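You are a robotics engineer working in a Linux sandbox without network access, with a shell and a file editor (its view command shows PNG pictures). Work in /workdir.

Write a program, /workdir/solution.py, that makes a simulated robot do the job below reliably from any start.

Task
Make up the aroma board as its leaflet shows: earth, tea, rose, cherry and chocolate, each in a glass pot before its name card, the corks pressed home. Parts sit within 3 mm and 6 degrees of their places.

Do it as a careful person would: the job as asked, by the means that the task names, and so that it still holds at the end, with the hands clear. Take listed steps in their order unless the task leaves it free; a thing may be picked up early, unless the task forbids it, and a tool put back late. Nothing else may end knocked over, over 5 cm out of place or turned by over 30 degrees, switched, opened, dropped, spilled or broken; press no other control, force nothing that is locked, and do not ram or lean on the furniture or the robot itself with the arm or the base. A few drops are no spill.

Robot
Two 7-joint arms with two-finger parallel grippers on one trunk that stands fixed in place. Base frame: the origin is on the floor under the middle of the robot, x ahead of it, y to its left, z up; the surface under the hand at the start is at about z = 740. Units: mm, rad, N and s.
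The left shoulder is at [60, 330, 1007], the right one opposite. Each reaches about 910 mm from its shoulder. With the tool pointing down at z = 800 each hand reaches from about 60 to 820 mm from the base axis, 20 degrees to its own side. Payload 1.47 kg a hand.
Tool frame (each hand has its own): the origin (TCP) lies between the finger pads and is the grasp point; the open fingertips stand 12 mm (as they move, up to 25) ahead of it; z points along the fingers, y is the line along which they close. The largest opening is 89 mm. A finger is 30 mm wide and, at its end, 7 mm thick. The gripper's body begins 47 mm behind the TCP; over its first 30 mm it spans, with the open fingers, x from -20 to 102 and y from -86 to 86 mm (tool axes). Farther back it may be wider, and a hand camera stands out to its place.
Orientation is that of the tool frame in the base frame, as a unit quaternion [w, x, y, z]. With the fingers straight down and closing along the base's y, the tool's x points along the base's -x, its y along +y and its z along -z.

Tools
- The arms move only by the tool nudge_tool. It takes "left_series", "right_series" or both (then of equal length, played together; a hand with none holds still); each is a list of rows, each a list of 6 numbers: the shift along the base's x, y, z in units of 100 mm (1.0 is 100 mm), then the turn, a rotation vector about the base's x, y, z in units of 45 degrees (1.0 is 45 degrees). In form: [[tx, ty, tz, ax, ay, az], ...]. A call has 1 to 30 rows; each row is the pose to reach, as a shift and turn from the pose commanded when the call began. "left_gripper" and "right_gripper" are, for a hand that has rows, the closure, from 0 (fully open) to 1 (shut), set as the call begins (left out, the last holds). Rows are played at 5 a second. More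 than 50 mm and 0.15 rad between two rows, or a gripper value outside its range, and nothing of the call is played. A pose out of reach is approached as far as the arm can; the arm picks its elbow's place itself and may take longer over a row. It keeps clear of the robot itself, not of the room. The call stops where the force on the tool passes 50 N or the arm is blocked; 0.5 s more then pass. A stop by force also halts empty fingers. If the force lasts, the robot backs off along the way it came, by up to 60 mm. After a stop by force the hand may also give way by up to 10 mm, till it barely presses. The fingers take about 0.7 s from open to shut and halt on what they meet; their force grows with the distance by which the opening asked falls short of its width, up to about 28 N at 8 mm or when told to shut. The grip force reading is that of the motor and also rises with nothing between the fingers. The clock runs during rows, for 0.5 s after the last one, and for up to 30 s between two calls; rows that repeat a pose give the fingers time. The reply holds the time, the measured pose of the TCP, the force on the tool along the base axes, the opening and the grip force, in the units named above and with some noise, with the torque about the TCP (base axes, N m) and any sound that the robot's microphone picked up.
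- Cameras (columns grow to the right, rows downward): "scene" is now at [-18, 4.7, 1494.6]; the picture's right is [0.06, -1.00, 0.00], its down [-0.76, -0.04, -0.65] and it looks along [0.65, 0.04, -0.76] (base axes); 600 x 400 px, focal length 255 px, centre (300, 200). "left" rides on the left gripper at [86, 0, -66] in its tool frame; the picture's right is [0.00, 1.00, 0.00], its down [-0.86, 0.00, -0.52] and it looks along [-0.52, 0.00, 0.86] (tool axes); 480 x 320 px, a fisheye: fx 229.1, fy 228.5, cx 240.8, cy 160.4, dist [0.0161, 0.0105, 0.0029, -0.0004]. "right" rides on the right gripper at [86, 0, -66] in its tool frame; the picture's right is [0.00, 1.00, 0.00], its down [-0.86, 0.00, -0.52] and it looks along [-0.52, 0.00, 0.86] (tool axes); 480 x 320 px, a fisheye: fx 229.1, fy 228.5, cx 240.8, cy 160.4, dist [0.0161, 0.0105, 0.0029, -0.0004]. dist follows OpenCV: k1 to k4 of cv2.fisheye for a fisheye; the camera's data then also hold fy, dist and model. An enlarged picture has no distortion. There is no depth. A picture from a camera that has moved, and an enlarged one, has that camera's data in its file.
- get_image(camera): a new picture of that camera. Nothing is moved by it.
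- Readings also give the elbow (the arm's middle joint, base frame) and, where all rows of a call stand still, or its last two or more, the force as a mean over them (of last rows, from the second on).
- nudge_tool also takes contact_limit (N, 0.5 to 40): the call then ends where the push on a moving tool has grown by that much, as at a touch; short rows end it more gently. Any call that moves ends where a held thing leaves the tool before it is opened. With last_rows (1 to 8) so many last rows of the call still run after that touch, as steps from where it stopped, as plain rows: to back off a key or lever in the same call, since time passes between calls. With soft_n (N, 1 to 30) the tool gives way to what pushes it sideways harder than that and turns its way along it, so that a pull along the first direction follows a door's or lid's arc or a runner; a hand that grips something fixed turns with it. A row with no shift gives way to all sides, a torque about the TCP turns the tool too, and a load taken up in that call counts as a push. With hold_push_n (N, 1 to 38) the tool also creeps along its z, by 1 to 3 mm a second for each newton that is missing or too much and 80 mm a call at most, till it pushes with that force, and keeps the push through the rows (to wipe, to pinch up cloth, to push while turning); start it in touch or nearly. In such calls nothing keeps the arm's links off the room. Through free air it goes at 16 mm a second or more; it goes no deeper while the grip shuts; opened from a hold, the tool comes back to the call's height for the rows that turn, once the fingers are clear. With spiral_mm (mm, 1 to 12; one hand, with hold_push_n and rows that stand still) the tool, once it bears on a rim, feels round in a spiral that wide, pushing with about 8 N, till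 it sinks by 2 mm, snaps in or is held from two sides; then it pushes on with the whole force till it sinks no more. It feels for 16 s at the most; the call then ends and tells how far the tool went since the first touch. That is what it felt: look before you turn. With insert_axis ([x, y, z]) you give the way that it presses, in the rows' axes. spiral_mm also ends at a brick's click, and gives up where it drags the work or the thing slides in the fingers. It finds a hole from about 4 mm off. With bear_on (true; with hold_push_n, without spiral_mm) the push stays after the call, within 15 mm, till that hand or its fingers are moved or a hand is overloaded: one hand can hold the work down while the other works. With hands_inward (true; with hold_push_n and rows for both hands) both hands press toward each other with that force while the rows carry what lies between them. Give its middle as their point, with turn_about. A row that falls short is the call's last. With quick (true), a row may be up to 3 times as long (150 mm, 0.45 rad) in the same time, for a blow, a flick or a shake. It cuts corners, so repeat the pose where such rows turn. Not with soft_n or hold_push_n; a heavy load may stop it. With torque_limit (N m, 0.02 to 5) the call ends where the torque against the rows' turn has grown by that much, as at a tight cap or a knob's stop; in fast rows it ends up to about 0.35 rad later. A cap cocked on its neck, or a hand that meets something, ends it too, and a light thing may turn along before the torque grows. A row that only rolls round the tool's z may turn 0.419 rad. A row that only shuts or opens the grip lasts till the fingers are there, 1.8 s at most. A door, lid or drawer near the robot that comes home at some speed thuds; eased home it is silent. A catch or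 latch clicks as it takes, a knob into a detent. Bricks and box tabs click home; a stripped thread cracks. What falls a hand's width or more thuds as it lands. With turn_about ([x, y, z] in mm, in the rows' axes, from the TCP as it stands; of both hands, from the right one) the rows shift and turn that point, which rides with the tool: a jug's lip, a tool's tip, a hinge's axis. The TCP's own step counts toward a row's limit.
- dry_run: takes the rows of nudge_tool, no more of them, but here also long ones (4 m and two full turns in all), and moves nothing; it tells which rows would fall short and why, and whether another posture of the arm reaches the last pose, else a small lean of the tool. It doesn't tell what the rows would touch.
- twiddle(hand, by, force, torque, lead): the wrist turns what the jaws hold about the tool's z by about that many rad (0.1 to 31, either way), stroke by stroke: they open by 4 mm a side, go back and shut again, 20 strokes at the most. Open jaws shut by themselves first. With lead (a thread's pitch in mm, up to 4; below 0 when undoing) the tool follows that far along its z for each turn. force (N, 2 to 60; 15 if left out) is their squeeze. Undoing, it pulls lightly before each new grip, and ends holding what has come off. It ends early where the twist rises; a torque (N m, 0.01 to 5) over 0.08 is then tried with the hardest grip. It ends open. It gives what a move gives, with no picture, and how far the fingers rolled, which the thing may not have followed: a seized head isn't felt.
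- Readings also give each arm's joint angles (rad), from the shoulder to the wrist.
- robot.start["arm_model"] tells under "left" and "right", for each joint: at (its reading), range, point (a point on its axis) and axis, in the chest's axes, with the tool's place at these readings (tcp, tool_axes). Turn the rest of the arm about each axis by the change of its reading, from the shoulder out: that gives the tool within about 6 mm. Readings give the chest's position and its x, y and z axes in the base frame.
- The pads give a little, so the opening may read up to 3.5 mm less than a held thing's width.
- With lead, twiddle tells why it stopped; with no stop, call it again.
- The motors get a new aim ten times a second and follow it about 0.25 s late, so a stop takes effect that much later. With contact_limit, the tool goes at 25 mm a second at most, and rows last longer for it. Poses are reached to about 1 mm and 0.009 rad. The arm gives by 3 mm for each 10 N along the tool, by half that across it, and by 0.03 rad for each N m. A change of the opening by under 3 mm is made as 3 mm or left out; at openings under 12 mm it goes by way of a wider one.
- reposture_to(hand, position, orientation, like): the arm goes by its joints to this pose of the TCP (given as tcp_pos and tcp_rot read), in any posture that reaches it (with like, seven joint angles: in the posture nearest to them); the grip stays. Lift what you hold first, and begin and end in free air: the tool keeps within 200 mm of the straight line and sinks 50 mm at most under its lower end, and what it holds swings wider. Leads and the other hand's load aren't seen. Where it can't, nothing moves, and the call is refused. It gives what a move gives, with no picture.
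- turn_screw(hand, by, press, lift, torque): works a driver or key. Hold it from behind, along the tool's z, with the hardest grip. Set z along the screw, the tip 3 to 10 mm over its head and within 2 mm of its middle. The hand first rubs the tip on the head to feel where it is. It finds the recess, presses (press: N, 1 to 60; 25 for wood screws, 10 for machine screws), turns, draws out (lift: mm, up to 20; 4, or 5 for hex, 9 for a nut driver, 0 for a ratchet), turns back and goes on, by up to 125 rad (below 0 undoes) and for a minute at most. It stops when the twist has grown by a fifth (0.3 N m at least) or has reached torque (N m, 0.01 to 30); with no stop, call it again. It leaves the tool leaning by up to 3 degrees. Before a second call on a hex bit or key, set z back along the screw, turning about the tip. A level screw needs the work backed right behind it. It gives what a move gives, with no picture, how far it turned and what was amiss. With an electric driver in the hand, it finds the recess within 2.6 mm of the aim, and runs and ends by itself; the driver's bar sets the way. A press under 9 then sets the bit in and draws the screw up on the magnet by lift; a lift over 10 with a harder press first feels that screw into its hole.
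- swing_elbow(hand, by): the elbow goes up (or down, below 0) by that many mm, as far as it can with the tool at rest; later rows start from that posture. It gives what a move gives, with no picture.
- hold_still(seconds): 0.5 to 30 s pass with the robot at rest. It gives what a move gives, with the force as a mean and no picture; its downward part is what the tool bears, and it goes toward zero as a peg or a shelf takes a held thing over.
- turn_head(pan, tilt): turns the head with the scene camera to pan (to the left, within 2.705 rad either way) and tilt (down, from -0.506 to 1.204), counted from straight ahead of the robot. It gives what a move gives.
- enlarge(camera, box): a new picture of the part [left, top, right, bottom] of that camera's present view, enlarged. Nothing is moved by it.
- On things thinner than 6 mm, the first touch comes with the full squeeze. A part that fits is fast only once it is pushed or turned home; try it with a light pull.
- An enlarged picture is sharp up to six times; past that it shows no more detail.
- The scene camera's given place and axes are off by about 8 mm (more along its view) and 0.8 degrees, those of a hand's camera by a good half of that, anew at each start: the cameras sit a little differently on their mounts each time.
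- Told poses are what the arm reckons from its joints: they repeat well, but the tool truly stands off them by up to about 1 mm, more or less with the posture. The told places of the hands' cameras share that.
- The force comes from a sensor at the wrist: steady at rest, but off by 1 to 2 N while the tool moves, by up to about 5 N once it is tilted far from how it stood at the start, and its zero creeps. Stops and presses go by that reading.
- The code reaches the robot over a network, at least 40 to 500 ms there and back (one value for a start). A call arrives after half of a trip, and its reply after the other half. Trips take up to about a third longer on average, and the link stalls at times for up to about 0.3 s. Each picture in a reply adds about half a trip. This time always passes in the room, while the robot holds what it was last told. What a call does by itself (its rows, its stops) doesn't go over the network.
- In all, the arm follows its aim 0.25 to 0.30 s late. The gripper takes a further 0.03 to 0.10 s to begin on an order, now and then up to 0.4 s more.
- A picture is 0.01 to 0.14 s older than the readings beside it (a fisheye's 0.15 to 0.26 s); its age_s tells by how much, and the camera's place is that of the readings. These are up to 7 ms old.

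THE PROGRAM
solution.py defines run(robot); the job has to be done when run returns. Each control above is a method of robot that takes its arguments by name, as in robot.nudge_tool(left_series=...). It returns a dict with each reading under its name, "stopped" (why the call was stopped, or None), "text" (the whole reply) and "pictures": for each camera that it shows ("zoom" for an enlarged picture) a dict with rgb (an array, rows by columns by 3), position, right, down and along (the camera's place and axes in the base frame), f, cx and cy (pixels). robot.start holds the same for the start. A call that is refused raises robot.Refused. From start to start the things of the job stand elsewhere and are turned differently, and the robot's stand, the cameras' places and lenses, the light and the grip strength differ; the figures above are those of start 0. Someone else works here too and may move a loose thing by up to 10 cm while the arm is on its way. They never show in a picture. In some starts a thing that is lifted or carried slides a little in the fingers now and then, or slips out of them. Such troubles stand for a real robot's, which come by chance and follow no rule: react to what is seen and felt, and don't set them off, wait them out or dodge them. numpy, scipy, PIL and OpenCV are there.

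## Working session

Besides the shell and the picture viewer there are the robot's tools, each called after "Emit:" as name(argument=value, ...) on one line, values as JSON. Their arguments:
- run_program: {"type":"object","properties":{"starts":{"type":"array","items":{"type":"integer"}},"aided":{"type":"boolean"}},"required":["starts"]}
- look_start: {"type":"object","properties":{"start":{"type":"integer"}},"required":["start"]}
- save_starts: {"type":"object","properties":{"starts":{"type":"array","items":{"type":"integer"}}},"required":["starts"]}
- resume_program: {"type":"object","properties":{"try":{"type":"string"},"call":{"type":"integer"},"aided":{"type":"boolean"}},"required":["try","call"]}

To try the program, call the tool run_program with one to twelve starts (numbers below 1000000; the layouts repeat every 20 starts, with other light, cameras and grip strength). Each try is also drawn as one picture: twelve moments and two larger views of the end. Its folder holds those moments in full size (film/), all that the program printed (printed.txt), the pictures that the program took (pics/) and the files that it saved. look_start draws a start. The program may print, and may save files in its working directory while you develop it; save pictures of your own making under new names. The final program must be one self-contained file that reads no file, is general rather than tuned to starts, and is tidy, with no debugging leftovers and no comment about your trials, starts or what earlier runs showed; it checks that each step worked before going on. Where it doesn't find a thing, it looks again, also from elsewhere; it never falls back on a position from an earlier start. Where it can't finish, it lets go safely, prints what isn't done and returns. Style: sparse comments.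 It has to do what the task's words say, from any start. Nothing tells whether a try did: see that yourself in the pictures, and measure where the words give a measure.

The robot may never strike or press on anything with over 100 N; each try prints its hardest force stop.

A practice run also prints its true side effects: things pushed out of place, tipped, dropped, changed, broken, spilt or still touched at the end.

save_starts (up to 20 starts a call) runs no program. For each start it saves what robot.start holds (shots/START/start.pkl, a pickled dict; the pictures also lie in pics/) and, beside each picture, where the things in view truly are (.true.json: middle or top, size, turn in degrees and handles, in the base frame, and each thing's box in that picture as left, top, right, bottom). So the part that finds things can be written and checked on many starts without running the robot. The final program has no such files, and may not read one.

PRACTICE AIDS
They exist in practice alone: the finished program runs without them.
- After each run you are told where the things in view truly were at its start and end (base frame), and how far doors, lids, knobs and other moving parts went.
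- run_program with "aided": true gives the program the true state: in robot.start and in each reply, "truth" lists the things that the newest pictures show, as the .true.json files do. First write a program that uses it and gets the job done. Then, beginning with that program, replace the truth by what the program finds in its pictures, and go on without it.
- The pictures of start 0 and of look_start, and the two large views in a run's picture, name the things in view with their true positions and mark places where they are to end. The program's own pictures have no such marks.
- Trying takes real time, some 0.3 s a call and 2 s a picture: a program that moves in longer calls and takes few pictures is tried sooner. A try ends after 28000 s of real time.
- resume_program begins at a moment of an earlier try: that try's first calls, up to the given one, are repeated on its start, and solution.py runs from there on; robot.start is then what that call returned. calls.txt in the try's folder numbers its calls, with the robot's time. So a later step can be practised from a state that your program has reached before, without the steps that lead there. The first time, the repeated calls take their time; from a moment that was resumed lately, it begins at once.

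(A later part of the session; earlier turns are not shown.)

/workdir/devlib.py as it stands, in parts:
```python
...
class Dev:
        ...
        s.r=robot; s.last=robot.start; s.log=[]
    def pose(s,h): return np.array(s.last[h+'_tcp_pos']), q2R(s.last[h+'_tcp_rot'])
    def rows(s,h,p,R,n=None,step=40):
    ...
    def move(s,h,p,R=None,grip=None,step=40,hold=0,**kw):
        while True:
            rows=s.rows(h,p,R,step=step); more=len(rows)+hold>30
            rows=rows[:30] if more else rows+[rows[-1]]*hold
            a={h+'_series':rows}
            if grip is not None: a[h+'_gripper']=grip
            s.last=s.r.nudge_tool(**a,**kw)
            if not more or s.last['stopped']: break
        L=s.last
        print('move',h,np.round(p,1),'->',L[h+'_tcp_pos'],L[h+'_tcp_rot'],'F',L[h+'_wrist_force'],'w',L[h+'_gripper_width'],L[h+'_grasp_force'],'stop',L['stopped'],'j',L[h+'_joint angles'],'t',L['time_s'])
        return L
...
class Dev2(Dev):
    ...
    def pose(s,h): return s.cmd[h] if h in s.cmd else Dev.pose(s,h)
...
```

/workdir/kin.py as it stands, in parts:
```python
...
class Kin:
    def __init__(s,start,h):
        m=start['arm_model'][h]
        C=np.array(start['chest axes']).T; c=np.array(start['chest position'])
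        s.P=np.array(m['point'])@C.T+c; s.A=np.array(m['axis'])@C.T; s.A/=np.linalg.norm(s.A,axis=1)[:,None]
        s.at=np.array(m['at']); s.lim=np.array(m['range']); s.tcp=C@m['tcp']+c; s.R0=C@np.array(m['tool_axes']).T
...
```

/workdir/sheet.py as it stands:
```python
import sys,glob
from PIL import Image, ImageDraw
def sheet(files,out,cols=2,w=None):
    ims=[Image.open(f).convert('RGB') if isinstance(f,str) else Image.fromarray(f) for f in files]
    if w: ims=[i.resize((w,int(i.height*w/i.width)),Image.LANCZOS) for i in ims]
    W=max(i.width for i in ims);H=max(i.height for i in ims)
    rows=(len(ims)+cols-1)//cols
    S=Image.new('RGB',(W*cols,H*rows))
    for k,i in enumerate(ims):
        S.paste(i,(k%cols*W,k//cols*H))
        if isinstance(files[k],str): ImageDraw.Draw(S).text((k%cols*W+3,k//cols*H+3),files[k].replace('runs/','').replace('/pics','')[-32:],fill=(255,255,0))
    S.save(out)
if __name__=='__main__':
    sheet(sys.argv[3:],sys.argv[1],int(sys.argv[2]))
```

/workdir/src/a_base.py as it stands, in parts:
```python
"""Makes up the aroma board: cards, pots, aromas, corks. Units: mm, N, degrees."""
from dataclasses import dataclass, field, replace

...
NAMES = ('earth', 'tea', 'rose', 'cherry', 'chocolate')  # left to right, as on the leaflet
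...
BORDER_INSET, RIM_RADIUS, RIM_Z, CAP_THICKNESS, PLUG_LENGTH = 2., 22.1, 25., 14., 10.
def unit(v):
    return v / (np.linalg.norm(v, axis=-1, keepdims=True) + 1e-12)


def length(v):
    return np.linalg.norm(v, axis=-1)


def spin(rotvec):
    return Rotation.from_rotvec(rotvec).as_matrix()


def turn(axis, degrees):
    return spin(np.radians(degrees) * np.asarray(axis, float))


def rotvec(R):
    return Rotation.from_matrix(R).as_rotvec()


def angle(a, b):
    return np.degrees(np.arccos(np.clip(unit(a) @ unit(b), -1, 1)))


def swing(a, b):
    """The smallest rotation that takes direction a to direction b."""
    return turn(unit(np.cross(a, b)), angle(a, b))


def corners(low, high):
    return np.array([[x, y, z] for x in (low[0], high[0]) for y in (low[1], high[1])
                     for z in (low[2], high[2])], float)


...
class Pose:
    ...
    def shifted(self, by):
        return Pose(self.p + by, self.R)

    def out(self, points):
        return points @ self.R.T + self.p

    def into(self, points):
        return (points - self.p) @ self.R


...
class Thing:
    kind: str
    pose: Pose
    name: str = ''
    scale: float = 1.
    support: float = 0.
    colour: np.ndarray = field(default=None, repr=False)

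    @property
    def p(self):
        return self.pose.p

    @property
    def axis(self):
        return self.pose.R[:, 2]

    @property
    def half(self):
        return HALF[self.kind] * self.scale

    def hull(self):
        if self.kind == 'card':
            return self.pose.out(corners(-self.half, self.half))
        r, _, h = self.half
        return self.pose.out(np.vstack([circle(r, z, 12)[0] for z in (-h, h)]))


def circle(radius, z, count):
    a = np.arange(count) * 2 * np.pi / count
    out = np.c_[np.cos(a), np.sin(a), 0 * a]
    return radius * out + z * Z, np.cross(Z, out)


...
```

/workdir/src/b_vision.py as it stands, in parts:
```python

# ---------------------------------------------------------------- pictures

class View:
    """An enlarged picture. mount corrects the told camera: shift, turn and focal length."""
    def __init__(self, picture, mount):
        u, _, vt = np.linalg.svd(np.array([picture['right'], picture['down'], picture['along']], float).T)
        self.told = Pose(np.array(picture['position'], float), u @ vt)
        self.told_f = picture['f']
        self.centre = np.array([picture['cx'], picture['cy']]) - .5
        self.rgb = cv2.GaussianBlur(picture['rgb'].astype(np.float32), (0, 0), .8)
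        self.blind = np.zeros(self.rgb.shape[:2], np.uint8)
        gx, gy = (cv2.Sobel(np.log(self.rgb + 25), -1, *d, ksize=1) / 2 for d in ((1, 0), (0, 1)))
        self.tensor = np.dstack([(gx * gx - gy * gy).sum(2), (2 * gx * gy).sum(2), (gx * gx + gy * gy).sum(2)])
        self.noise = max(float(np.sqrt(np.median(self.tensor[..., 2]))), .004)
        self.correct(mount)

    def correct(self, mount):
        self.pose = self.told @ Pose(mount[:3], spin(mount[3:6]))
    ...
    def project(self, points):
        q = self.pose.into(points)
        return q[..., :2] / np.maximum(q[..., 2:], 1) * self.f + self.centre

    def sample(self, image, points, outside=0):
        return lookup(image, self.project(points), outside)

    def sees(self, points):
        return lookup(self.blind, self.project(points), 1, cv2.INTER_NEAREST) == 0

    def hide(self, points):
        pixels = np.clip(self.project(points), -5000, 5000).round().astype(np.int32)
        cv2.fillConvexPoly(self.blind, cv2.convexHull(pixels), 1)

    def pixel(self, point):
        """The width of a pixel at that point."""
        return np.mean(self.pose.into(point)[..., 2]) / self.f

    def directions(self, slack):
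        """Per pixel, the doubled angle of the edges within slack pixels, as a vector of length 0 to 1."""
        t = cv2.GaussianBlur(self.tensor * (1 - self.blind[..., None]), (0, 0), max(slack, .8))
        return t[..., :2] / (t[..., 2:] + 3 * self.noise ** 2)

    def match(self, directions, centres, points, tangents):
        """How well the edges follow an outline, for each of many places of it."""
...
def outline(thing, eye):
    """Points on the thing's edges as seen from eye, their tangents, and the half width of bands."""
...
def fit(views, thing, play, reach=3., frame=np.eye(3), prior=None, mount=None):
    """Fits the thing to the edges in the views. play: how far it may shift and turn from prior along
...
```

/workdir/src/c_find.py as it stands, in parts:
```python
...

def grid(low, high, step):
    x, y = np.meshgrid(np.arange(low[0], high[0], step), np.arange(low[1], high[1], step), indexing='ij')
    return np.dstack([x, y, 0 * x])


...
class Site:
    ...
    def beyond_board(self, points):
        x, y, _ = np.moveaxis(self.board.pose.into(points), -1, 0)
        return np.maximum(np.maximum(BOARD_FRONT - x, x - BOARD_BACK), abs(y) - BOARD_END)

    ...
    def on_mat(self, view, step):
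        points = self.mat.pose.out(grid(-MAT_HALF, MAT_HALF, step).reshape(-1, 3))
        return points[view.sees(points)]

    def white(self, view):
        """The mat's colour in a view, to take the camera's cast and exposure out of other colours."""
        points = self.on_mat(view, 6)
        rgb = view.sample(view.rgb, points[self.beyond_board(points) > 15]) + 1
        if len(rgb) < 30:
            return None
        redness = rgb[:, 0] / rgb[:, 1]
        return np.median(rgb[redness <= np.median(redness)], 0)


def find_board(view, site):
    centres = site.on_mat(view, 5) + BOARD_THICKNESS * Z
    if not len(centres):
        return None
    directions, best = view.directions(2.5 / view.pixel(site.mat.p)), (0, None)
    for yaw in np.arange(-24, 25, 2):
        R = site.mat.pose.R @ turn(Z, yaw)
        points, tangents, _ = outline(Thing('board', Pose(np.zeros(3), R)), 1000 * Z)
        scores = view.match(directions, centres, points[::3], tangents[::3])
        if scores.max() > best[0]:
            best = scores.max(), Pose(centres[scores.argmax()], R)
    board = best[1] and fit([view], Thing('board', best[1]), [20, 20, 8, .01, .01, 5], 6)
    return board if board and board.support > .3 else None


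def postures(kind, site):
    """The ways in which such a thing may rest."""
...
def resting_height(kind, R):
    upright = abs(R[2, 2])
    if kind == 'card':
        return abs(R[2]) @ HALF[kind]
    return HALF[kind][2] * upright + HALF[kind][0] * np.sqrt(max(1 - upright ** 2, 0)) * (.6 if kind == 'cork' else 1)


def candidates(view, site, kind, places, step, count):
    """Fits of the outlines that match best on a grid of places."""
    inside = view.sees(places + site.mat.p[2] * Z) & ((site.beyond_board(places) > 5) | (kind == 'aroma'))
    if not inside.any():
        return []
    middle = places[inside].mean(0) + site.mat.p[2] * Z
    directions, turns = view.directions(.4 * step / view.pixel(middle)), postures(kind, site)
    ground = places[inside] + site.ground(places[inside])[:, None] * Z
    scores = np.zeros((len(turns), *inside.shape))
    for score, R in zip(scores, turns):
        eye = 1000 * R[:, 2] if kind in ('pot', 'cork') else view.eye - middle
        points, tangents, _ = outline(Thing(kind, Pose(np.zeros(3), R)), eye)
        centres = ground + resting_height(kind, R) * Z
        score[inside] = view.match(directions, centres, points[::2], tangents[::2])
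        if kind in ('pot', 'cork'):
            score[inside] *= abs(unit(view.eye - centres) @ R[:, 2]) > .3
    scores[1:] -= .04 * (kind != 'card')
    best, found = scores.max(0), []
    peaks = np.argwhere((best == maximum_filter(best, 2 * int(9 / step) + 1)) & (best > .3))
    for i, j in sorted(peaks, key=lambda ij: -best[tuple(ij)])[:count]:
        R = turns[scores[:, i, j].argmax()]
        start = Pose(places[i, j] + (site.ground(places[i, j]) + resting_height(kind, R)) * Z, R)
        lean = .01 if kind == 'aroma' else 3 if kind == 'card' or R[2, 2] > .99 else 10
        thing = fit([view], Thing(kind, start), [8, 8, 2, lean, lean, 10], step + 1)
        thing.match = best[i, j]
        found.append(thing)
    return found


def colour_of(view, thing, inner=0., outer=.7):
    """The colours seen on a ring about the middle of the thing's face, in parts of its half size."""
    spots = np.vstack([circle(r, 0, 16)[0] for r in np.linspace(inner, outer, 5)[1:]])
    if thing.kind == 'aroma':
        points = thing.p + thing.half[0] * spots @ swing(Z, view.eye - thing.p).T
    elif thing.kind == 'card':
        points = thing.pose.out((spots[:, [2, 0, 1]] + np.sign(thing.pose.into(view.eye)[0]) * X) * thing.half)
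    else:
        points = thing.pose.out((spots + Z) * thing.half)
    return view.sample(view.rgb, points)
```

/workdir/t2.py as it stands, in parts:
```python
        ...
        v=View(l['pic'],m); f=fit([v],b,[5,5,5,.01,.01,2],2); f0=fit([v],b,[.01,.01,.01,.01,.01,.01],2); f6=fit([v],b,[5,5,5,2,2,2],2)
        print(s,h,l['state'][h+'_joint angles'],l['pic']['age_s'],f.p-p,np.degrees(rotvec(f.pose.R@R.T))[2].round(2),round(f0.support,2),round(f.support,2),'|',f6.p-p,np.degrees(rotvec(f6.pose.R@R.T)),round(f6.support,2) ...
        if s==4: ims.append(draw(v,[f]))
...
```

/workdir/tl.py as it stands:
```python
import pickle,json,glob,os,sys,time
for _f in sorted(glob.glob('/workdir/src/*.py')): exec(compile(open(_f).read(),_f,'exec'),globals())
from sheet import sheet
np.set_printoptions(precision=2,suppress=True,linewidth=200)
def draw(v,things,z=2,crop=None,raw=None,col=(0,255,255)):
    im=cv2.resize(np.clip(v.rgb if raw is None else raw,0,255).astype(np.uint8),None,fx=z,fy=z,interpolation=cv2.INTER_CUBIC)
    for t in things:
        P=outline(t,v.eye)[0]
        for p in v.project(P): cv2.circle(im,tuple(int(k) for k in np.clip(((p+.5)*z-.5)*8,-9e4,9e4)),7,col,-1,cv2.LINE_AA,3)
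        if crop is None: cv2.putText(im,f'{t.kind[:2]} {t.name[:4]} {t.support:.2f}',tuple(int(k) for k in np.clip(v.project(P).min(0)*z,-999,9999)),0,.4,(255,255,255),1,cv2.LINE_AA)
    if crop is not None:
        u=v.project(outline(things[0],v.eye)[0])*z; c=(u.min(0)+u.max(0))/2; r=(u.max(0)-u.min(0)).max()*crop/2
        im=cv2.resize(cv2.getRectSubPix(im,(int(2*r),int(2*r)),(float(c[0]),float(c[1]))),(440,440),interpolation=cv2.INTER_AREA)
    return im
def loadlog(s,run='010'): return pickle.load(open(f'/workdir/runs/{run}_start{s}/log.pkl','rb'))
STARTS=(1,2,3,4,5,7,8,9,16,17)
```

```bash
cd /workdir && python - <<'E'
s=open('src/c_find.py').read()
s=s[:s.index('def candidates')]+'''def candidates(view, site, kind, places, step, count):
    """Fits of the outlines that match best on a grid of places."""
    inside = view.sees(places + site.mat.p[2] * Z)
    if not inside.any():
        return []
    middle = places[inside].mean(0) + site.mat.p[2] * Z
    directions, turns = view.directions(.4 * step / view.pixel(middle)), postures(kind, site)
    ground = places[inside] + site.ground(places[inside])[:, None] * Z
    scores = np.zeros((len(turns), *inside.shape))
    for score, R in zip(scores, turns):
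        eye = 1000 * R[:, 2] if kind in ('pot', 'cork') else view.eye - middle
        points, tangents, _ = outline(Thing(kind, Pose(np.zeros(3), R)), eye)
        centres = ground + resting_height(kind, R) * Z
        score[inside] = view.match(directions, centres, points[::2], tangents[::2])
        if kind in ('pot', 'cork'):
            score[inside] *= abs(unit(view.eye - centres) @ R[:, 2]) > .3
    scores[1:] -= .04 * (kind != 'card')
    best, found = scores.max(0), []
    peaks = np.argwhere((best == maximum_filter(best, 2 * int(9 / step) + 1)) & (best > .35))
    for i, j in sorted(peaks, key=lambda ij: -best[tuple(ij)])[:count]:
        R = turns[scores[:, i, j].argmax()]
        start = Pose(places[i, j] + (site.ground(places[i, j]) + resting_height(kind, R)) * Z, R)
        lean = .01 if kind == 'aroma' else 2 if kind == 'card' or R[2, 2] > .99 else 6
        found.append(fit([view], Thing(kind, start), [8, 8, 1.5, lean, lean, 10], step + 1))
    return found


def tint(view, points, white):
    rgb = (view.sample(view.rgb, points) + 5) / white
    return np.log(np.stack([rgb[:, 0] / rgb[:, 1], rgb[:, 2] / rgb[:, 1], rgb.mean(1)], 1))


def face_of(thing, eye):
    """Points spread over the side of the thing that shows its colour."""
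    spots = np.vstack([circle(r, 0, 16)[0] for r in (.25, .45, .62, .78)])
    if thing.kind == 'aroma':
        return thing.p + thing.half[0] * spots @ swing(Z, eye - thing.p).T
    if thing.kind == 'card':
        return thing.pose.out((spots[:, [2, 0, 1]] + np.sign(thing.pose.into(eye)[0]) * X) * thing.half)
    return thing.pose.out((spots + Z) * thing.half)


def likeness(tints, kind):
    """For each name, how much of the thing has its colour."""
    return np.array([np.exp(-(((tints[:, None] - TINTS[kind][name]) / TINT_SPREAD) ** 2).sum(2).min(1) / 2).mean()
                     for name in NAMES])


def gilding(view, pot):
    """The share of the rim that is yellower or brighter than what lies on both sides of it."""
    points, tangents, half = outline(pot, view.eye)
    aside = (half + max(.8, 2 * view.pixel(points)))[:, None] * unit(np.cross(points - view.eye, tangents))
    rim, gold = view.sample(view.rgb, points), np.array([[.3, .7, -1], [.2, .8, 0]]).T
    inner, outer = ((rim - view.sample(view.rgb, points + side * aside)) @ gold for side in (-1, 1))
    return (np.minimum(inner, outer).max(1) > 4).mean()


def follows(view, thing):
    """How closely the picture's edges follow the thing's outline, from 0 to 1."""
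    points, tangents, _ = outline(thing, view.eye)
    directions = view.directions(max(1, round(.8 / view.pixel(points))))
    return view.match(directions, thing.p[None], points - thing.p, tangents)[0] / max(view.sees(points).mean(), .75)


def face_up(view, pot, white):
    """A lying pot's rim fits both ways round; the pale glass shows on which side its body lies."""
    other = replace(pot, pose=pot.pose @ Pose(2 * RIM_Z * Z, turn(X, 180)))
    body = np.vstack([circle(12, z, 8)[0] for z in (-20, -10, 0)])

    def glassiness(p):
        points = p.pose.out(body)
        tints = tint(view, points, white)
        bare = np.array([np.zeros(3), WOOD_TINT])
        return np.median(length((tints[:, None] - bare) * [1, 1.5, .3]).min(1)) * view.sees(points).mean()
    return max(pot, other, key=glassiness)


def judged(view, thing, white):
    """The thing with its quality, from its edges and its colour."""
    tints = tint(view, face_of(thing, view.eye), white)
    _, blue, bright = np.median(tints, 0)
    corky = blue < -.35 and bright > -.1
    quality, facing = follows(view, thing), unit(view.eye - thing.p) @ thing.axis
    if thing.kind == 'pot':
        lying = thing.axis[2] < .5
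        quality = (.7 * quality + .4 * gilding(view, thing) - .1 * lying) * (abs(facing) > .25 and not corky)
        thing = face_up(view, thing, white) if lying else thing
    elif thing.kind == 'cork':
        quality *= 1.1 * (corky and facing > .25)
    else:
        thing.likeness = likeness(tints, thing.kind)
        thing.name = NAMES[thing.likeness.argmax()]
        quality *= min(1, .4 + 2 * thing.likeness.max()) * (1.1 if thing.kind == 'card' else 1)
    return replace(thing, quality=quality)


def covers(view, front, behind):
    """Whether the second thing's place in the picture is already explained by the first."""
    hull = cv2.convexHull(view.project(front.hull()).astype(np.float32))
    spot = view.project(outline(behind, view.eye)[0].mean(0))
    inside = cv2.pointPolygonTest(hull, tuple(spot.astype(float)), True) * view.pixel(front.p)
    if front.kind == 'pot' and behind.kind != 'pot' and behind.quality > .7:
        return length(front.p - behind.p) < 25
    return inside > (-8 if front.kind == behind.kind == 'pot' else -1)


def find_things(view, site, kinds, middle, half):
    """The things of these kinds in a part of the table, the surest first."""
    step = 4 if view.pixel(middle) > .7 else 3
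    places, white = grid(middle[:2] - half, middle[:2] + half, step), site.white(view)
    found = [judged(view, thing, white) for kind in kinds for thing in candidates(view, site, kind, places, step, 20)]
    for thing in found:
        thing.quality -= .15 * (site.beyond_board(thing.p) < 8)
    kept = []
    for thing in sorted(found, key=lambda t: -t.quality - .3 * (t.kind == 'card')):
        if thing.quality > .48 and not any(covers(view, other, thing) for other in kept):
            kept.append(thing)
    return kept


def name_them(things, names):
    """The things that best match these names, one each."""
    if not things:
        return []
    merit = np.array([[t.quality + t.likeness[NAMES.index(n)] for n in names] for t in things])
    pairs = zip(*linear_sum_assignment(-merit))
    return [replace(things[i], name=names[j]) for i, j in pairs if things[i].likeness[NAMES.index(names[j])] > .08]
'''
a=s.index('    def white(self'); b=s.index('def find_board')
s=s[:a]+'''    def white(self, view):
        """The mat's colour in a view, to take the camera's cast and exposure out of other colours."""
        points = self.on_mat(view, 6)
        rgb = view.sample(view.rgb, points[self.beyond_board(points) > 15]) + 1
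        if len(rgb) < 30:
            wood = np.exp([WOOD_TINT[0], 0, WOOD_TINT[1]])
            return np.median(view.rgb[view.blind == 0], 0) / (wood / wood.mean() * np.exp(WOOD_TINT[2]))
        redness = rgb[:, 0] / rgb[:, 1]
        return np.median(rgb[redness <= np.median(redness)], 0)


'''+s[b:]
s=s.replace('''def grid(low''','''# Colours as log red/green, log blue/green and log brightness, all relative to the mat.
WOOD_TINT, TINT_SPREAD = np.array([.33, -.28, .35]), np.array([.15, .11, .3])
TINTS = {'card': {'earth': [(.46, -.43, -.45)], 'tea': [(-.21, -.57, -.55)], 'rose': [(.51, .08, .04)],
                  'cherry': [(1.5, .05, -.55)], 'chocolate': [(.38, -.15, -1.2)]},
         'aroma': {'earth': [(.37, -.25, -.1)], 'tea': [(.03, -.46, -.2)], 'rose': [(.82, .19, -.65), (.65, .12, .05)],
                   'cherry': [(1.37, .07, -.3)], 'chocolate': [(.41, -.14, -.75)]}}


def grid(low''',1)
open('src/c_find.py','w').write(s)
s=open('src/a_base.py').read()
s=s.replace("""    colour: np.ndarray = field(default=None, repr=False)
""","""    quality: float = 0.
    likeness: np.ndarray = None
""").replace("dataclass, field, replace","dataclass, replace")
open('src/a_base.py','w').write(s)
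s=open('src/b_vision.py').read()
s=s.replace("""        t = cv2.GaussianBlur(self.tensor * (1 - self.blind[..., None]), (0, 0), max(slack, .8))
        return t[..., :2] / (t[..., 2:] + 3 * self.noise ** 2)
""","""        if slack not in self.known_directions:
            t = cv2.GaussianBlur(self.tensor * (1 - self.blind[..., None]), (0, 0), max(slack, .8))
            self.known_directions[slack] = t[..., :2] / (t[..., 2:] + 3 * self.noise ** 2)
        return self.known_directions[slack]
""").replace("""        self.correct(mount)

    def correct""","""        self.known_directions = {}
        self.correct(mount)

    def correct""").replace("""cv2.convexHull(pixels), 1)
""","""cv2.convexHull(pixels), 1)
        self.known_directions = {}
""")
open('src/b_vision.py','w').write(s)
E
cat > t8.py <<'E'
from tl import *
OUT=pickle.load(open('cands.pkl','rb'))
KIND={'small glass pot':'pot','wide cork stopper':'cork'}
def kind(n): return KIND.get(n,'card' if 'card' in n else 'aroma')
NM={'earth':'earth','tea':'tea','rose':'rose','cherry':'cherry','choc':'chocolate'}
import collections
Q=collections.defaultdict(list); t0=time.time()
for s,cam,v,site,C,truth in OUT:
    v.known_directions={}
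    if cam!='scene': v.blind[385:]=1
    F=find_things(v,site,('card','pot','cork','aroma'),np.array([600,site.board.p[1],760]),np.array([230,560]))
    used=set()
    for t in truth:
        k=kind(t['name']); c=np.array(t['centre'])
        near=[x for x in F if x.kind==k and length(x.p-c)<16]
        used|={id(x) for x in near}
        if not v.sees(c+corners([-25]*3,[25]*3)).all(): continue
        if not near: print('MISS',s,cam,t['name'],c,t['tilt']); continue
        x=near[0]; Q[k,cam=='scene'].append(x.quality)
        if x.name and x.name[:4] not in t['name']: print('NAME',s,cam,t['name'],x.likeness)
        if x.name: Q['like',x.kind,x.name].append(x.likeness.max())
    for x in F:
        if id(x) not in used and x.kind!='cork': Q['false',x.kind].append(x.quality); print('false',s,cam,x.kind,x.name,x.p-site.board.p*Y,round(angle(x.axis,Z)),round(x.quality,2)) if x.quality>.56 else 0
    if cam=='scene': print(s,'corks',[(tuple(x.p[:2].astype(int).tolist()),round(angle(x.axis,Z)),round(float(x.quality),2)) for x in F if x.kind=='cork']) if len([x for x in F if x.kind=='cork'])>1 else 0
for k,a in sorted(Q.items(),key=str): print(k,len(a),np.percentile(a,[0,10,50,100]))
print((time.time()-t0)/len(OUT))
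E
python t8.py
```

```text
MISS 1 scene small glass pot [770. 280. 776.] 0
1 corks [((542, -285), 1, 0.99), ((627, -254), 1, 0.98), ((634, -352), 1, 0.92), ((759, -266), 1, 0.86), ((539, -370), 1, 0.82)]
2 corks [((505, -316), 1, 1.02), ((629, -255), 1, 0.99), ((704, -359), 1, 0.86), ((436, -130), 1, 0.83), ((780, -304), 1, 0.79)]
false 2 left card rose [740.95 202.82 788.93] 0 0.62
3 corks [((628, -255), 1, 1.01), ((716, -289), 1, 1.0), ((666, -388), 1, 0.89), ((567, -403), 18, 0.84), ((466, -185), 40, 0.74)]
false 3 left card rose [739.13 204.15 789.74] 0 0.6
MISS 4 scene small glass pot [802. 359. 776.] 0
false 4 scene pot  [812.98 314.89 765.24] 1 0.68
4 corks [((506, -182), 2, 1.04), ((643, -217), 1, 1.03), ((675, -283), 1, 1.02), ((475, -102), 38, 0.99), ((753, -348), 20, 0.79), ((724, -103), 26, 0.49)]
false 4 left card rose [756.44 179.62 789.34] 0 0.79
5 corks [((546, -334), 1, 1.02), ((591, -238), 1, 1.01), ((473, -233), 35, 0.97), ((768, -255), 1, 0.91)]
false 5 left card rose [756.21 180.22 788.99] 0 0.73
7 corks [((626, -156), 1, 1.02), ((438, -15), 2, 0.9), ((565, -308), 2, 0.88), ((793, -177), 1, 0.8)]
false 7 left card rose [740.26 203.98 789.64] 0 0.58
MISS 7 right tea name card [756. -60. 790.] 0
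MISS 8 scene dried rose bud [455. -30. 751.] 99
8 corks [((614, -227), 1, 1.01), ((766, -169), 1, 0.94), ((701, -288), 0, 0.83), ((568, -320), 2, 0.81)]
false 8 right card tea [ 751.15 -186.64  789.96] 0 0.58
9 corks [((600, -430), 1, 0.99), ((715, -515), 1, 0.97), ((428, -175), 2, 0.88), ((640, -570), 1, 0.84), ((551, -617), 1, 0.78)]
false 9 right card tea [ 741.53 -203.78  790.27] 0 0.66
MISS 9 right tea name card [ 756. -360.  790.] 0
false 9 right card tea [ 756.31 -185.31  790.24] 0 0.65
16 corks [((749, -324), 1, 0.99), ((629, -353), 1, 0.98), ((747, -439), 1, 0.97), ((445, -157), 1, 0.85), ((552, -512), 1, 0.76)]
false 16 left card rose [739.7  205.8  790.13] 0 0.66
MISS 16 right tea name card [ 756. -260.  790.] 0
false 16 right card tea [ 759.86 -185.92  790.34] 1 0.71
17 corks [((603, -259), 1, 0.97), ((706, -281), 1, 0.97), ((454, -66), 2, 0.88), ((586, -399), 20, 0.7), ((685, -397), 23, 0.68)]
NAME 17 right chocolate praline [0.15 0.01 0.02 0.   0.13]
('aroma', False) 38 [0.51 0.69 0.81 0.93]
('aroma', True) 61 [0.5  0.59 0.79 0.92]
('card', True) 70 [0.67 0.76 0.9  0.96]
('cork', False) 4 [1.02 1.03 1.06 1.07]
('cork', True) 12 [0.74 0.76 0.89 1.04]
('false', 'card') 12 [0.49 0.56 0.64 0.79]
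('false', 'pot') 37 [0.48 0.49 0.51 0.68]
('like', 'aroma', 'cherry') 24 [0.21 0.22 0.31 0.42]
('like', 'aroma', 'chocolate') 13 [0.22 0.26 0.31 0.38]
('like', 'aroma', 'earth') 22 [0.15 0.74 0.81 0.97]
('like', 'aroma', 'rose') 17 [0.45 0.53 0.62 0.75]
('like', 'aroma', 'tea') 23 [0.7  0.72 0.75 0.9 ]
('like', 'card', 'cherry') 16 [0.39 0.46 0.55 0.62]
('like', 'card', 'chocolate') 14 [0.52 0.52 0.55 0.66]
('like', 'card', 'earth') 20 [0.52 0.56 0.58 0.69]
('like', 'card', 'rose') 10 [0.66 0.66 0.76 0.83]
('like', 'card', 'tea') 10 [0.45 0.54 0.6  0.65]
('pot', False) 48 [0.77 0.92 1.08 1.09]
('pot', True) 50 [0.53 0.66 0.85 1.05]
1.0076526015996934
```

```bash
cd /workdir && cat > t9.py <<'E'
from tl import *
import collections
from scipy.cluster.vq import kmeans2
OUT=pickle.load(open('cands.pkl','rb'))
A=collections.defaultdict(list)
for s,cam,v,site,C,truth in OUT:
    w=site.white(v)
    for t in truth:
        if any(k in t['name'] for k in('card','pot','cork')): continue
        c=np.array(t['centre'])
        if not v.sees(c+corners([-25]*3,[25]*3)).all() or (cam!='scene' and v.project(c)[1]>360): continue
        near=[x for x in C if x.kind=='aroma' and length(x.p-c)<12]
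        if not near: continue
        x=max(near,key=lambda x:x.support)
        A[t['name']+(' lying' if t['tilt']>45 and 'clod' not in t['name'] else '')].append(tint(v,face_of(x,v.eye),w))
for k,a in sorted(A.items()):
    a=np.concatenate(a)/TINT_SPREAD; c,l=kmeans2(a,4,seed=1,minit='++')
    print(k,len(a)//64,[(np.round(c[i]*TINT_SPREAD,2).tolist(),round(float((l==i).mean()),2)) for i in np.argsort(-np.bincount(l))])
E
python t9.py
```

```text
cherry 25 [([1.36, 0.01, -0.47], 0.34), ([1.59, 0.11, -0.41], 0.26), ([1.04, 0.07, -0.13], 0.22), ([0.67, 0.07, 0.15], 0.18)]
chocolate praline 15 [([0.4, -0.12, -0.54], 0.47), ([0.44, -0.5, -0.52], 0.23), ([0.43, -0.25, -1.24], 0.16), ([0.25, -0.22, 0.11], 0.14)]
chocolate praline lying 1 [([0.26, 0.01, -0.1], 0.39), ([0.36, -0.08, -0.54], 0.23), ([0.48, -0.31, -0.94], 0.22), ([0.53, -0.66, -0.84], 0.16)]
dried rose bud 16 [([0.82, 0.22, -0.68], 0.38), ([0.78, 0.2, -0.29], 0.27), ([0.79, 0.1, -0.6], 0.22), ([0.91, 0.22, -1.0], 0.13)]
dried rose bud lying 1 [([0.45, 0.18, 0.45], 0.39), ([0.6, 0.21, 0.32], 0.28), ([0.76, 0.24, 0.08], 0.2), ([0.14, -0.32, 0.13], 0.12)]
earth clod 21 [([0.36, -0.25, -0.0], 0.52), ([0.38, -0.26, -0.17], 0.33), ([0.39, -0.29, -0.46], 0.1), ([0.43, -0.37, -0.75], 0.04)]
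pressed tea ball 23 [([0.03, -0.43, -0.07], 0.48), ([0.04, -0.47, -0.25], 0.31), ([0.05, -0.48, -0.53], 0.16), ([0.11, -0.57, -0.79], 0.05)]
pressed tea ball lying 1 [([0.06, -0.55, -0.35], 0.33), ([0.04, -0.48, -0.07], 0.27), ([0.07, -0.53, -0.42], 0.2), ([0.08, -0.49, -0.36], 0.2)]
```

```bash
cd /workdir && python - <<'E'
s=open('src/c_find.py').read()
a=s.index("         'aroma': {'earth'"); b=s.index("def grid(")
s=s[:a]+"""         'aroma': {'earth': [(.37, -.25, -.08)], 'tea': [(.04, -.46, -.2)], 'rose': [(.82, .2, -.6), (.55, .2, .35)],
                   'cherry': [(1.5, .05, -.45), (1.15, .07, -.2)],
                   'chocolate': [(.4, -.1, -.55), (.44, -.28, -1.15), (.44, -.5, -.65)]}}


"""+s[b:]
open('src/c_find.py','w').write(s)
E
python t8.py | grep -v corks | grep -v "card rose \[\|card tea \["
cat > src/d_arm.py <<'E'


# ---------------------------------------------------------------- the arms

FULL_OPENING = 88.9
CAMERA = Pose(np.array([86., 0, -66]), np.array([[0, 1, 0], [-.854, 0, -.52], [-.52, 0, .854]]).T)
EASY_POSTURE = [-.4, -.1, 0., 1.9, 0., 1.3, 0.]


class Setback(Exception):
    """A step didn't work; it may be tried again."""


def tool_turn(lean, heading):
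    """Fingers down and leaning forward, the camera on the far side."""
    return turn(Z, heading) @ turn(Y, -lean) @ np.diag([1., -1, -1])


def heading_of(R):
    ahead = np.cross(Z, R[:, 1])
    return np.degrees(np.arctan2(ahead[1], ahead[0]))


def tip_length(opening):
    """How far the fingertips stand ahead of the tool's origin."""
    return np.sqrt(55 ** 2 - (opening / 2 - 9) ** 2) - 30


def shell(low, high, step):
    axes = [np.linspace(a, b, int(np.ceil((b - a) / step)) + 1) for a, b in zip(low, high)]
    points = np.stack(np.meshgrid(*axes), -1).reshape(-1, 3)
    return points[((points == low) | (points == high)).any(1)]


def finger(opening, side):
    w, tip = opening / 2, tip_length(opening)
    parts = [shell([-15, w, tip - 12], [15, w + 7, tip], 7.5), shell([-15, w, tip - 42], [15, w + 14, tip - 13], 15)]
    return np.vstack(parts) * [1, side, 1]


def gripper(opening):
    """Points on the gripper, its camera and the wrist, in the tool's frame."""
    w, tip = opening / 2, tip_length(opening)
    links = [shell([-18, -w - out, tip - back], [18, w + out, tip - back], 14) for out, back in ((31, 60), (46, 75))]
    body = [shell([-23, -50, -47], [33, 50, -47], 14), shell([-55, -50, -85], [70, 50, -85], 18),
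            shell([70, -25, -100], [102, 25, -58], 17), *(circle(55, z, 12)[0] for z in (-130, -180, -240))]
    return np.vstack([finger(opening, -1), finger(opening, 1), *links, *body])


def between(a, b, step, turn_step=.12):
    """Poses from a (left out) to b in even steps."""
    w = rotvec(b.R @ a.R.T)
    count = max(1, int(np.ceil(max(length(b.p - a.p) / step, length(w) / turn_step))))
    return [Pose(a.p + (b.p - a.p) * k, spin(w * k) @ a.R) for k in np.arange(1, count + 1) / count]


def along(poses, step, turn_step=.12):
    return [p for a, b in zip(poses, poses[1:]) for p in between(a, b, step, turn_step)]


class Hand:
    def __init__(self, robot, side):
        self.robot, self.side, self.sign = robot, side, 1 if side == 'left' else -1
        self.shoulder = np.array(robot.start['chest position']) + [60, 330 * self.sign, 0]
        self.home = Pose(np.array([520., 520 * self.sign, 1060]), tool_turn(5, 20 * self.sign))
        self.mount = np.zeros(7)
        self.load = None
        self.note(robot.start)
        self.aim = self.pose

    def note(self, reply):
        w, x, y, z = reply[self.side + '_tcp_rot']
        self.pose = Pose(np.array(reply[self.side + '_tcp_pos']), Rotation.from_quat([x, y, z, w]).as_matrix())
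        self.force = np.array(reply[self.side + '_wrist_force'])
        self.opening = reply[self.side + '_gripper_width']
        self.squeeze = reply[self.side + '_grasp_force']
        self.joints = np.array(reply[self.side + '_joint angles'])
        self.heard = str(reply.get('heard', ''))

    def strain(self, tool):
        """A cost that grows as a pose nears the ends of the arm's reach; infinite beyond them."""
        wrist = tool.p - 247 * tool.R[:, 2]
        v, out = wrist - self.shoulder, tool.p - self.shoulder
        ahead = v @ tool.R[:, 2]
        reach = np.hypot(ahead, length(v - ahead * tool.R[:, 2]) - 76)
        twist = (heading_of(tool.R) - np.degrees(np.arctan2(out[1], out[0])) + 180) % 360 - 180
        near_trunk = np.hypot(wrist[0], max(abs(wrist[1]) - 250, 0)) < 190
        if not 230 < reach < 634 or abs(twist) > 115 or near_trunk or tool.p[1] * self.sign < -330:
            return np.inf
        return ((reach - 450) / 150) ** 4 + (twist / 70) ** 2

    def twisted(self):
        return (abs(self.joints[[0, 2, 4, 6]]) > [1.7, 1.9, 2.2, 2.6]).any()

    def series(self, poses):
        rows = [np.r_[(p.p - self.aim.p) / 100, rotvec(p.R @ self.aim.R.T) / (np.pi / 4)].tolist() for p in poses]
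        return {self.side + '_series': rows}

    def reaches(self, waypoints):
        reply = self.robot.dry_run(**self.series(along([self.aim, *waypoints], 80, .3)[-30:]))
        return 'every row is in reach' in reply

    def play(self, poses, opening=None, **options):
        """Plays rows and keeps track of the commanded pose. Returns why it stopped, or None."""
        if opening is not None:
            options[self.side + '_gripper'] = float(np.clip(1 - opening / FULL_OPENING, 0, 1))
        for i in range(0, len(poses), 30):
            rows = poses[i:i + 30]
            reply = self.robot.nudge_tool(**self.series(rows), **options)
            self.note(reply)
            if reply['stopped']:
                line = along([self.aim, *rows], .3, .005)
                on_line = min(line, key=lambda p: length(p.p - self.pose.p))
                self.aim = on_line if "row's line" in reply['stopped'] else self.pose
                return reply['stopped']
            self.aim = rows[-1]
        return None

    def move(self, *waypoints, opening=None, step=35):
        """A move through free air, which has to arrive."""
        rows = along([self.aim, *waypoints], step)
        stopped = self.play(rows + rows[-1:], opening)
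        miss = length(self.pose.p - self.aim.p) > 4 or length(rotvec(self.pose.R @ self.aim.R.T)) > .04
        if miss:
            self.aim = self.pose
        if stopped or miss:
            raise Setback(stopped or f'the {self.side} hand fell short')

    def settle(self, goal):
        """Moves to goal and takes out what the motors leave over."""
        self.move(goal, step=15)
        for _ in range(3):
            error = goal.p - self.pose.p
            if length(error[:2]) < .4:
                break
            self.move(self.aim.shifted(.6 * error * [1, 1, 0]))

    def feel(self, by, limit=3.):
        """Moves slowly until something is touched. Returns whether it was."""
        stopped = self.play(between(self.aim, self.aim.shifted(by), 4), contact_limit=limit)
        if stopped and 'force' not in stopped:
            raise Setback(stopped)
        return bool(stopped)

    def set_opening(self, opening):
        self.play([self.aim] * 3, opening)

    def reposture(self, pose):
        x, y, z, w = Rotation.from_matrix(pose.R).as_quat().tolist()
        try:
            self.note(self.robot.reposture_to(hand=self.side, position=pose.p.tolist(), orientation=[w, x, y, z],
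                                              like=EASY_POSTURE))
        except self.robot.Refused:
            return False
        self.aim = pose if length(self.pose.p - pose.p) < 3 else self.pose
        return self.aim is pose

    def look(self, at, half=120):
        """An enlarged picture about a point, with the fingers and their load masked."""
        ray = (self.pose @ CAMERA).into(at)
        pixel = 229 * np.radians(angle(ray, Z)) * unit(ray[:2]) + [240, 160]
        u, v = np.clip(pixel, half, np.array([480, 320]) - half).astype(int).tolist()
        picture = self.robot.enlarge(camera=self.side, box=[u - half, v - half, u + half, v + half])
        view = View(picture['pictures']['zoom'], self.mount)
        for side in (-1, 1):
            view.hide(self.pose.out(finger(self.opening, side) * [1.15, 1, 1] + [0, 0, 1]))
        if self.load:
            view.hide(self.held().hull())
        return view

    def held(self):
        return replace(self.load, pose=self.pose @ self.load.pose)
E
```

```text
MISS 1 scene small glass pot [770. 280. 776.] 0
MISS 4 scene small glass pot [802. 359. 776.] 0
false 4 scene pot  [812.98 314.89 765.24] 1 0.68
MISS 7 right tea name card [756. -60. 790.] 0
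MISS 9 right tea name card [ 756. -360.  790.] 0
MISS 16 right tea name card [ 756. -260.  790.] 0
('aroma', False) 38 [0.64 0.71 0.82 0.94]
('aroma', True) 62 [0.5  0.58 0.79 0.92]
('card', True) 70 [0.67 0.76 0.9  0.96]
('cork', False) 4 [1.02 1.03 1.06 1.07]
('cork', True) 12 [0.74 0.76 0.89 1.04]
('false', 'card') 12 [0.49 0.56 0.64 0.79]
('false', 'pot') 37 [0.48 0.49 0.51 0.68]
('like', 'aroma', 'cherry') 24 [0.39 0.41 0.48 0.54]
('like', 'aroma', 'chocolate') 14 [0.26 0.37 0.45 0.63]
('like', 'aroma', 'earth') 21 [0.72 0.74 0.81 0.97]
('like', 'aroma', 'rose') 18 [0.42 0.51 0.6  0.74]
('like', 'aroma', 'tea') 23 [0.7  0.72 0.75 0.9 ]
('like', 'card', 'cherry') 16 [0.39 0.46 0.55 0.62]
('like', 'card', 'chocolate') 14 [0.52 0.52 0.55 0.66]
('like', 'card', 'earth') 20 [0.52 0.56 0.58 0.69]
('like', 'card', 'rose') 10 [0.66 0.66 0.76 0.83]
('like', 'card', 'tea') 10 [0.45 0.54 0.6  0.65]
('pot', False) 48 [0.77 0.92 1.08 1.09]
('pot', True) 50 [0.53 0.66 0.85 1.05]
0.7683289885520935
```

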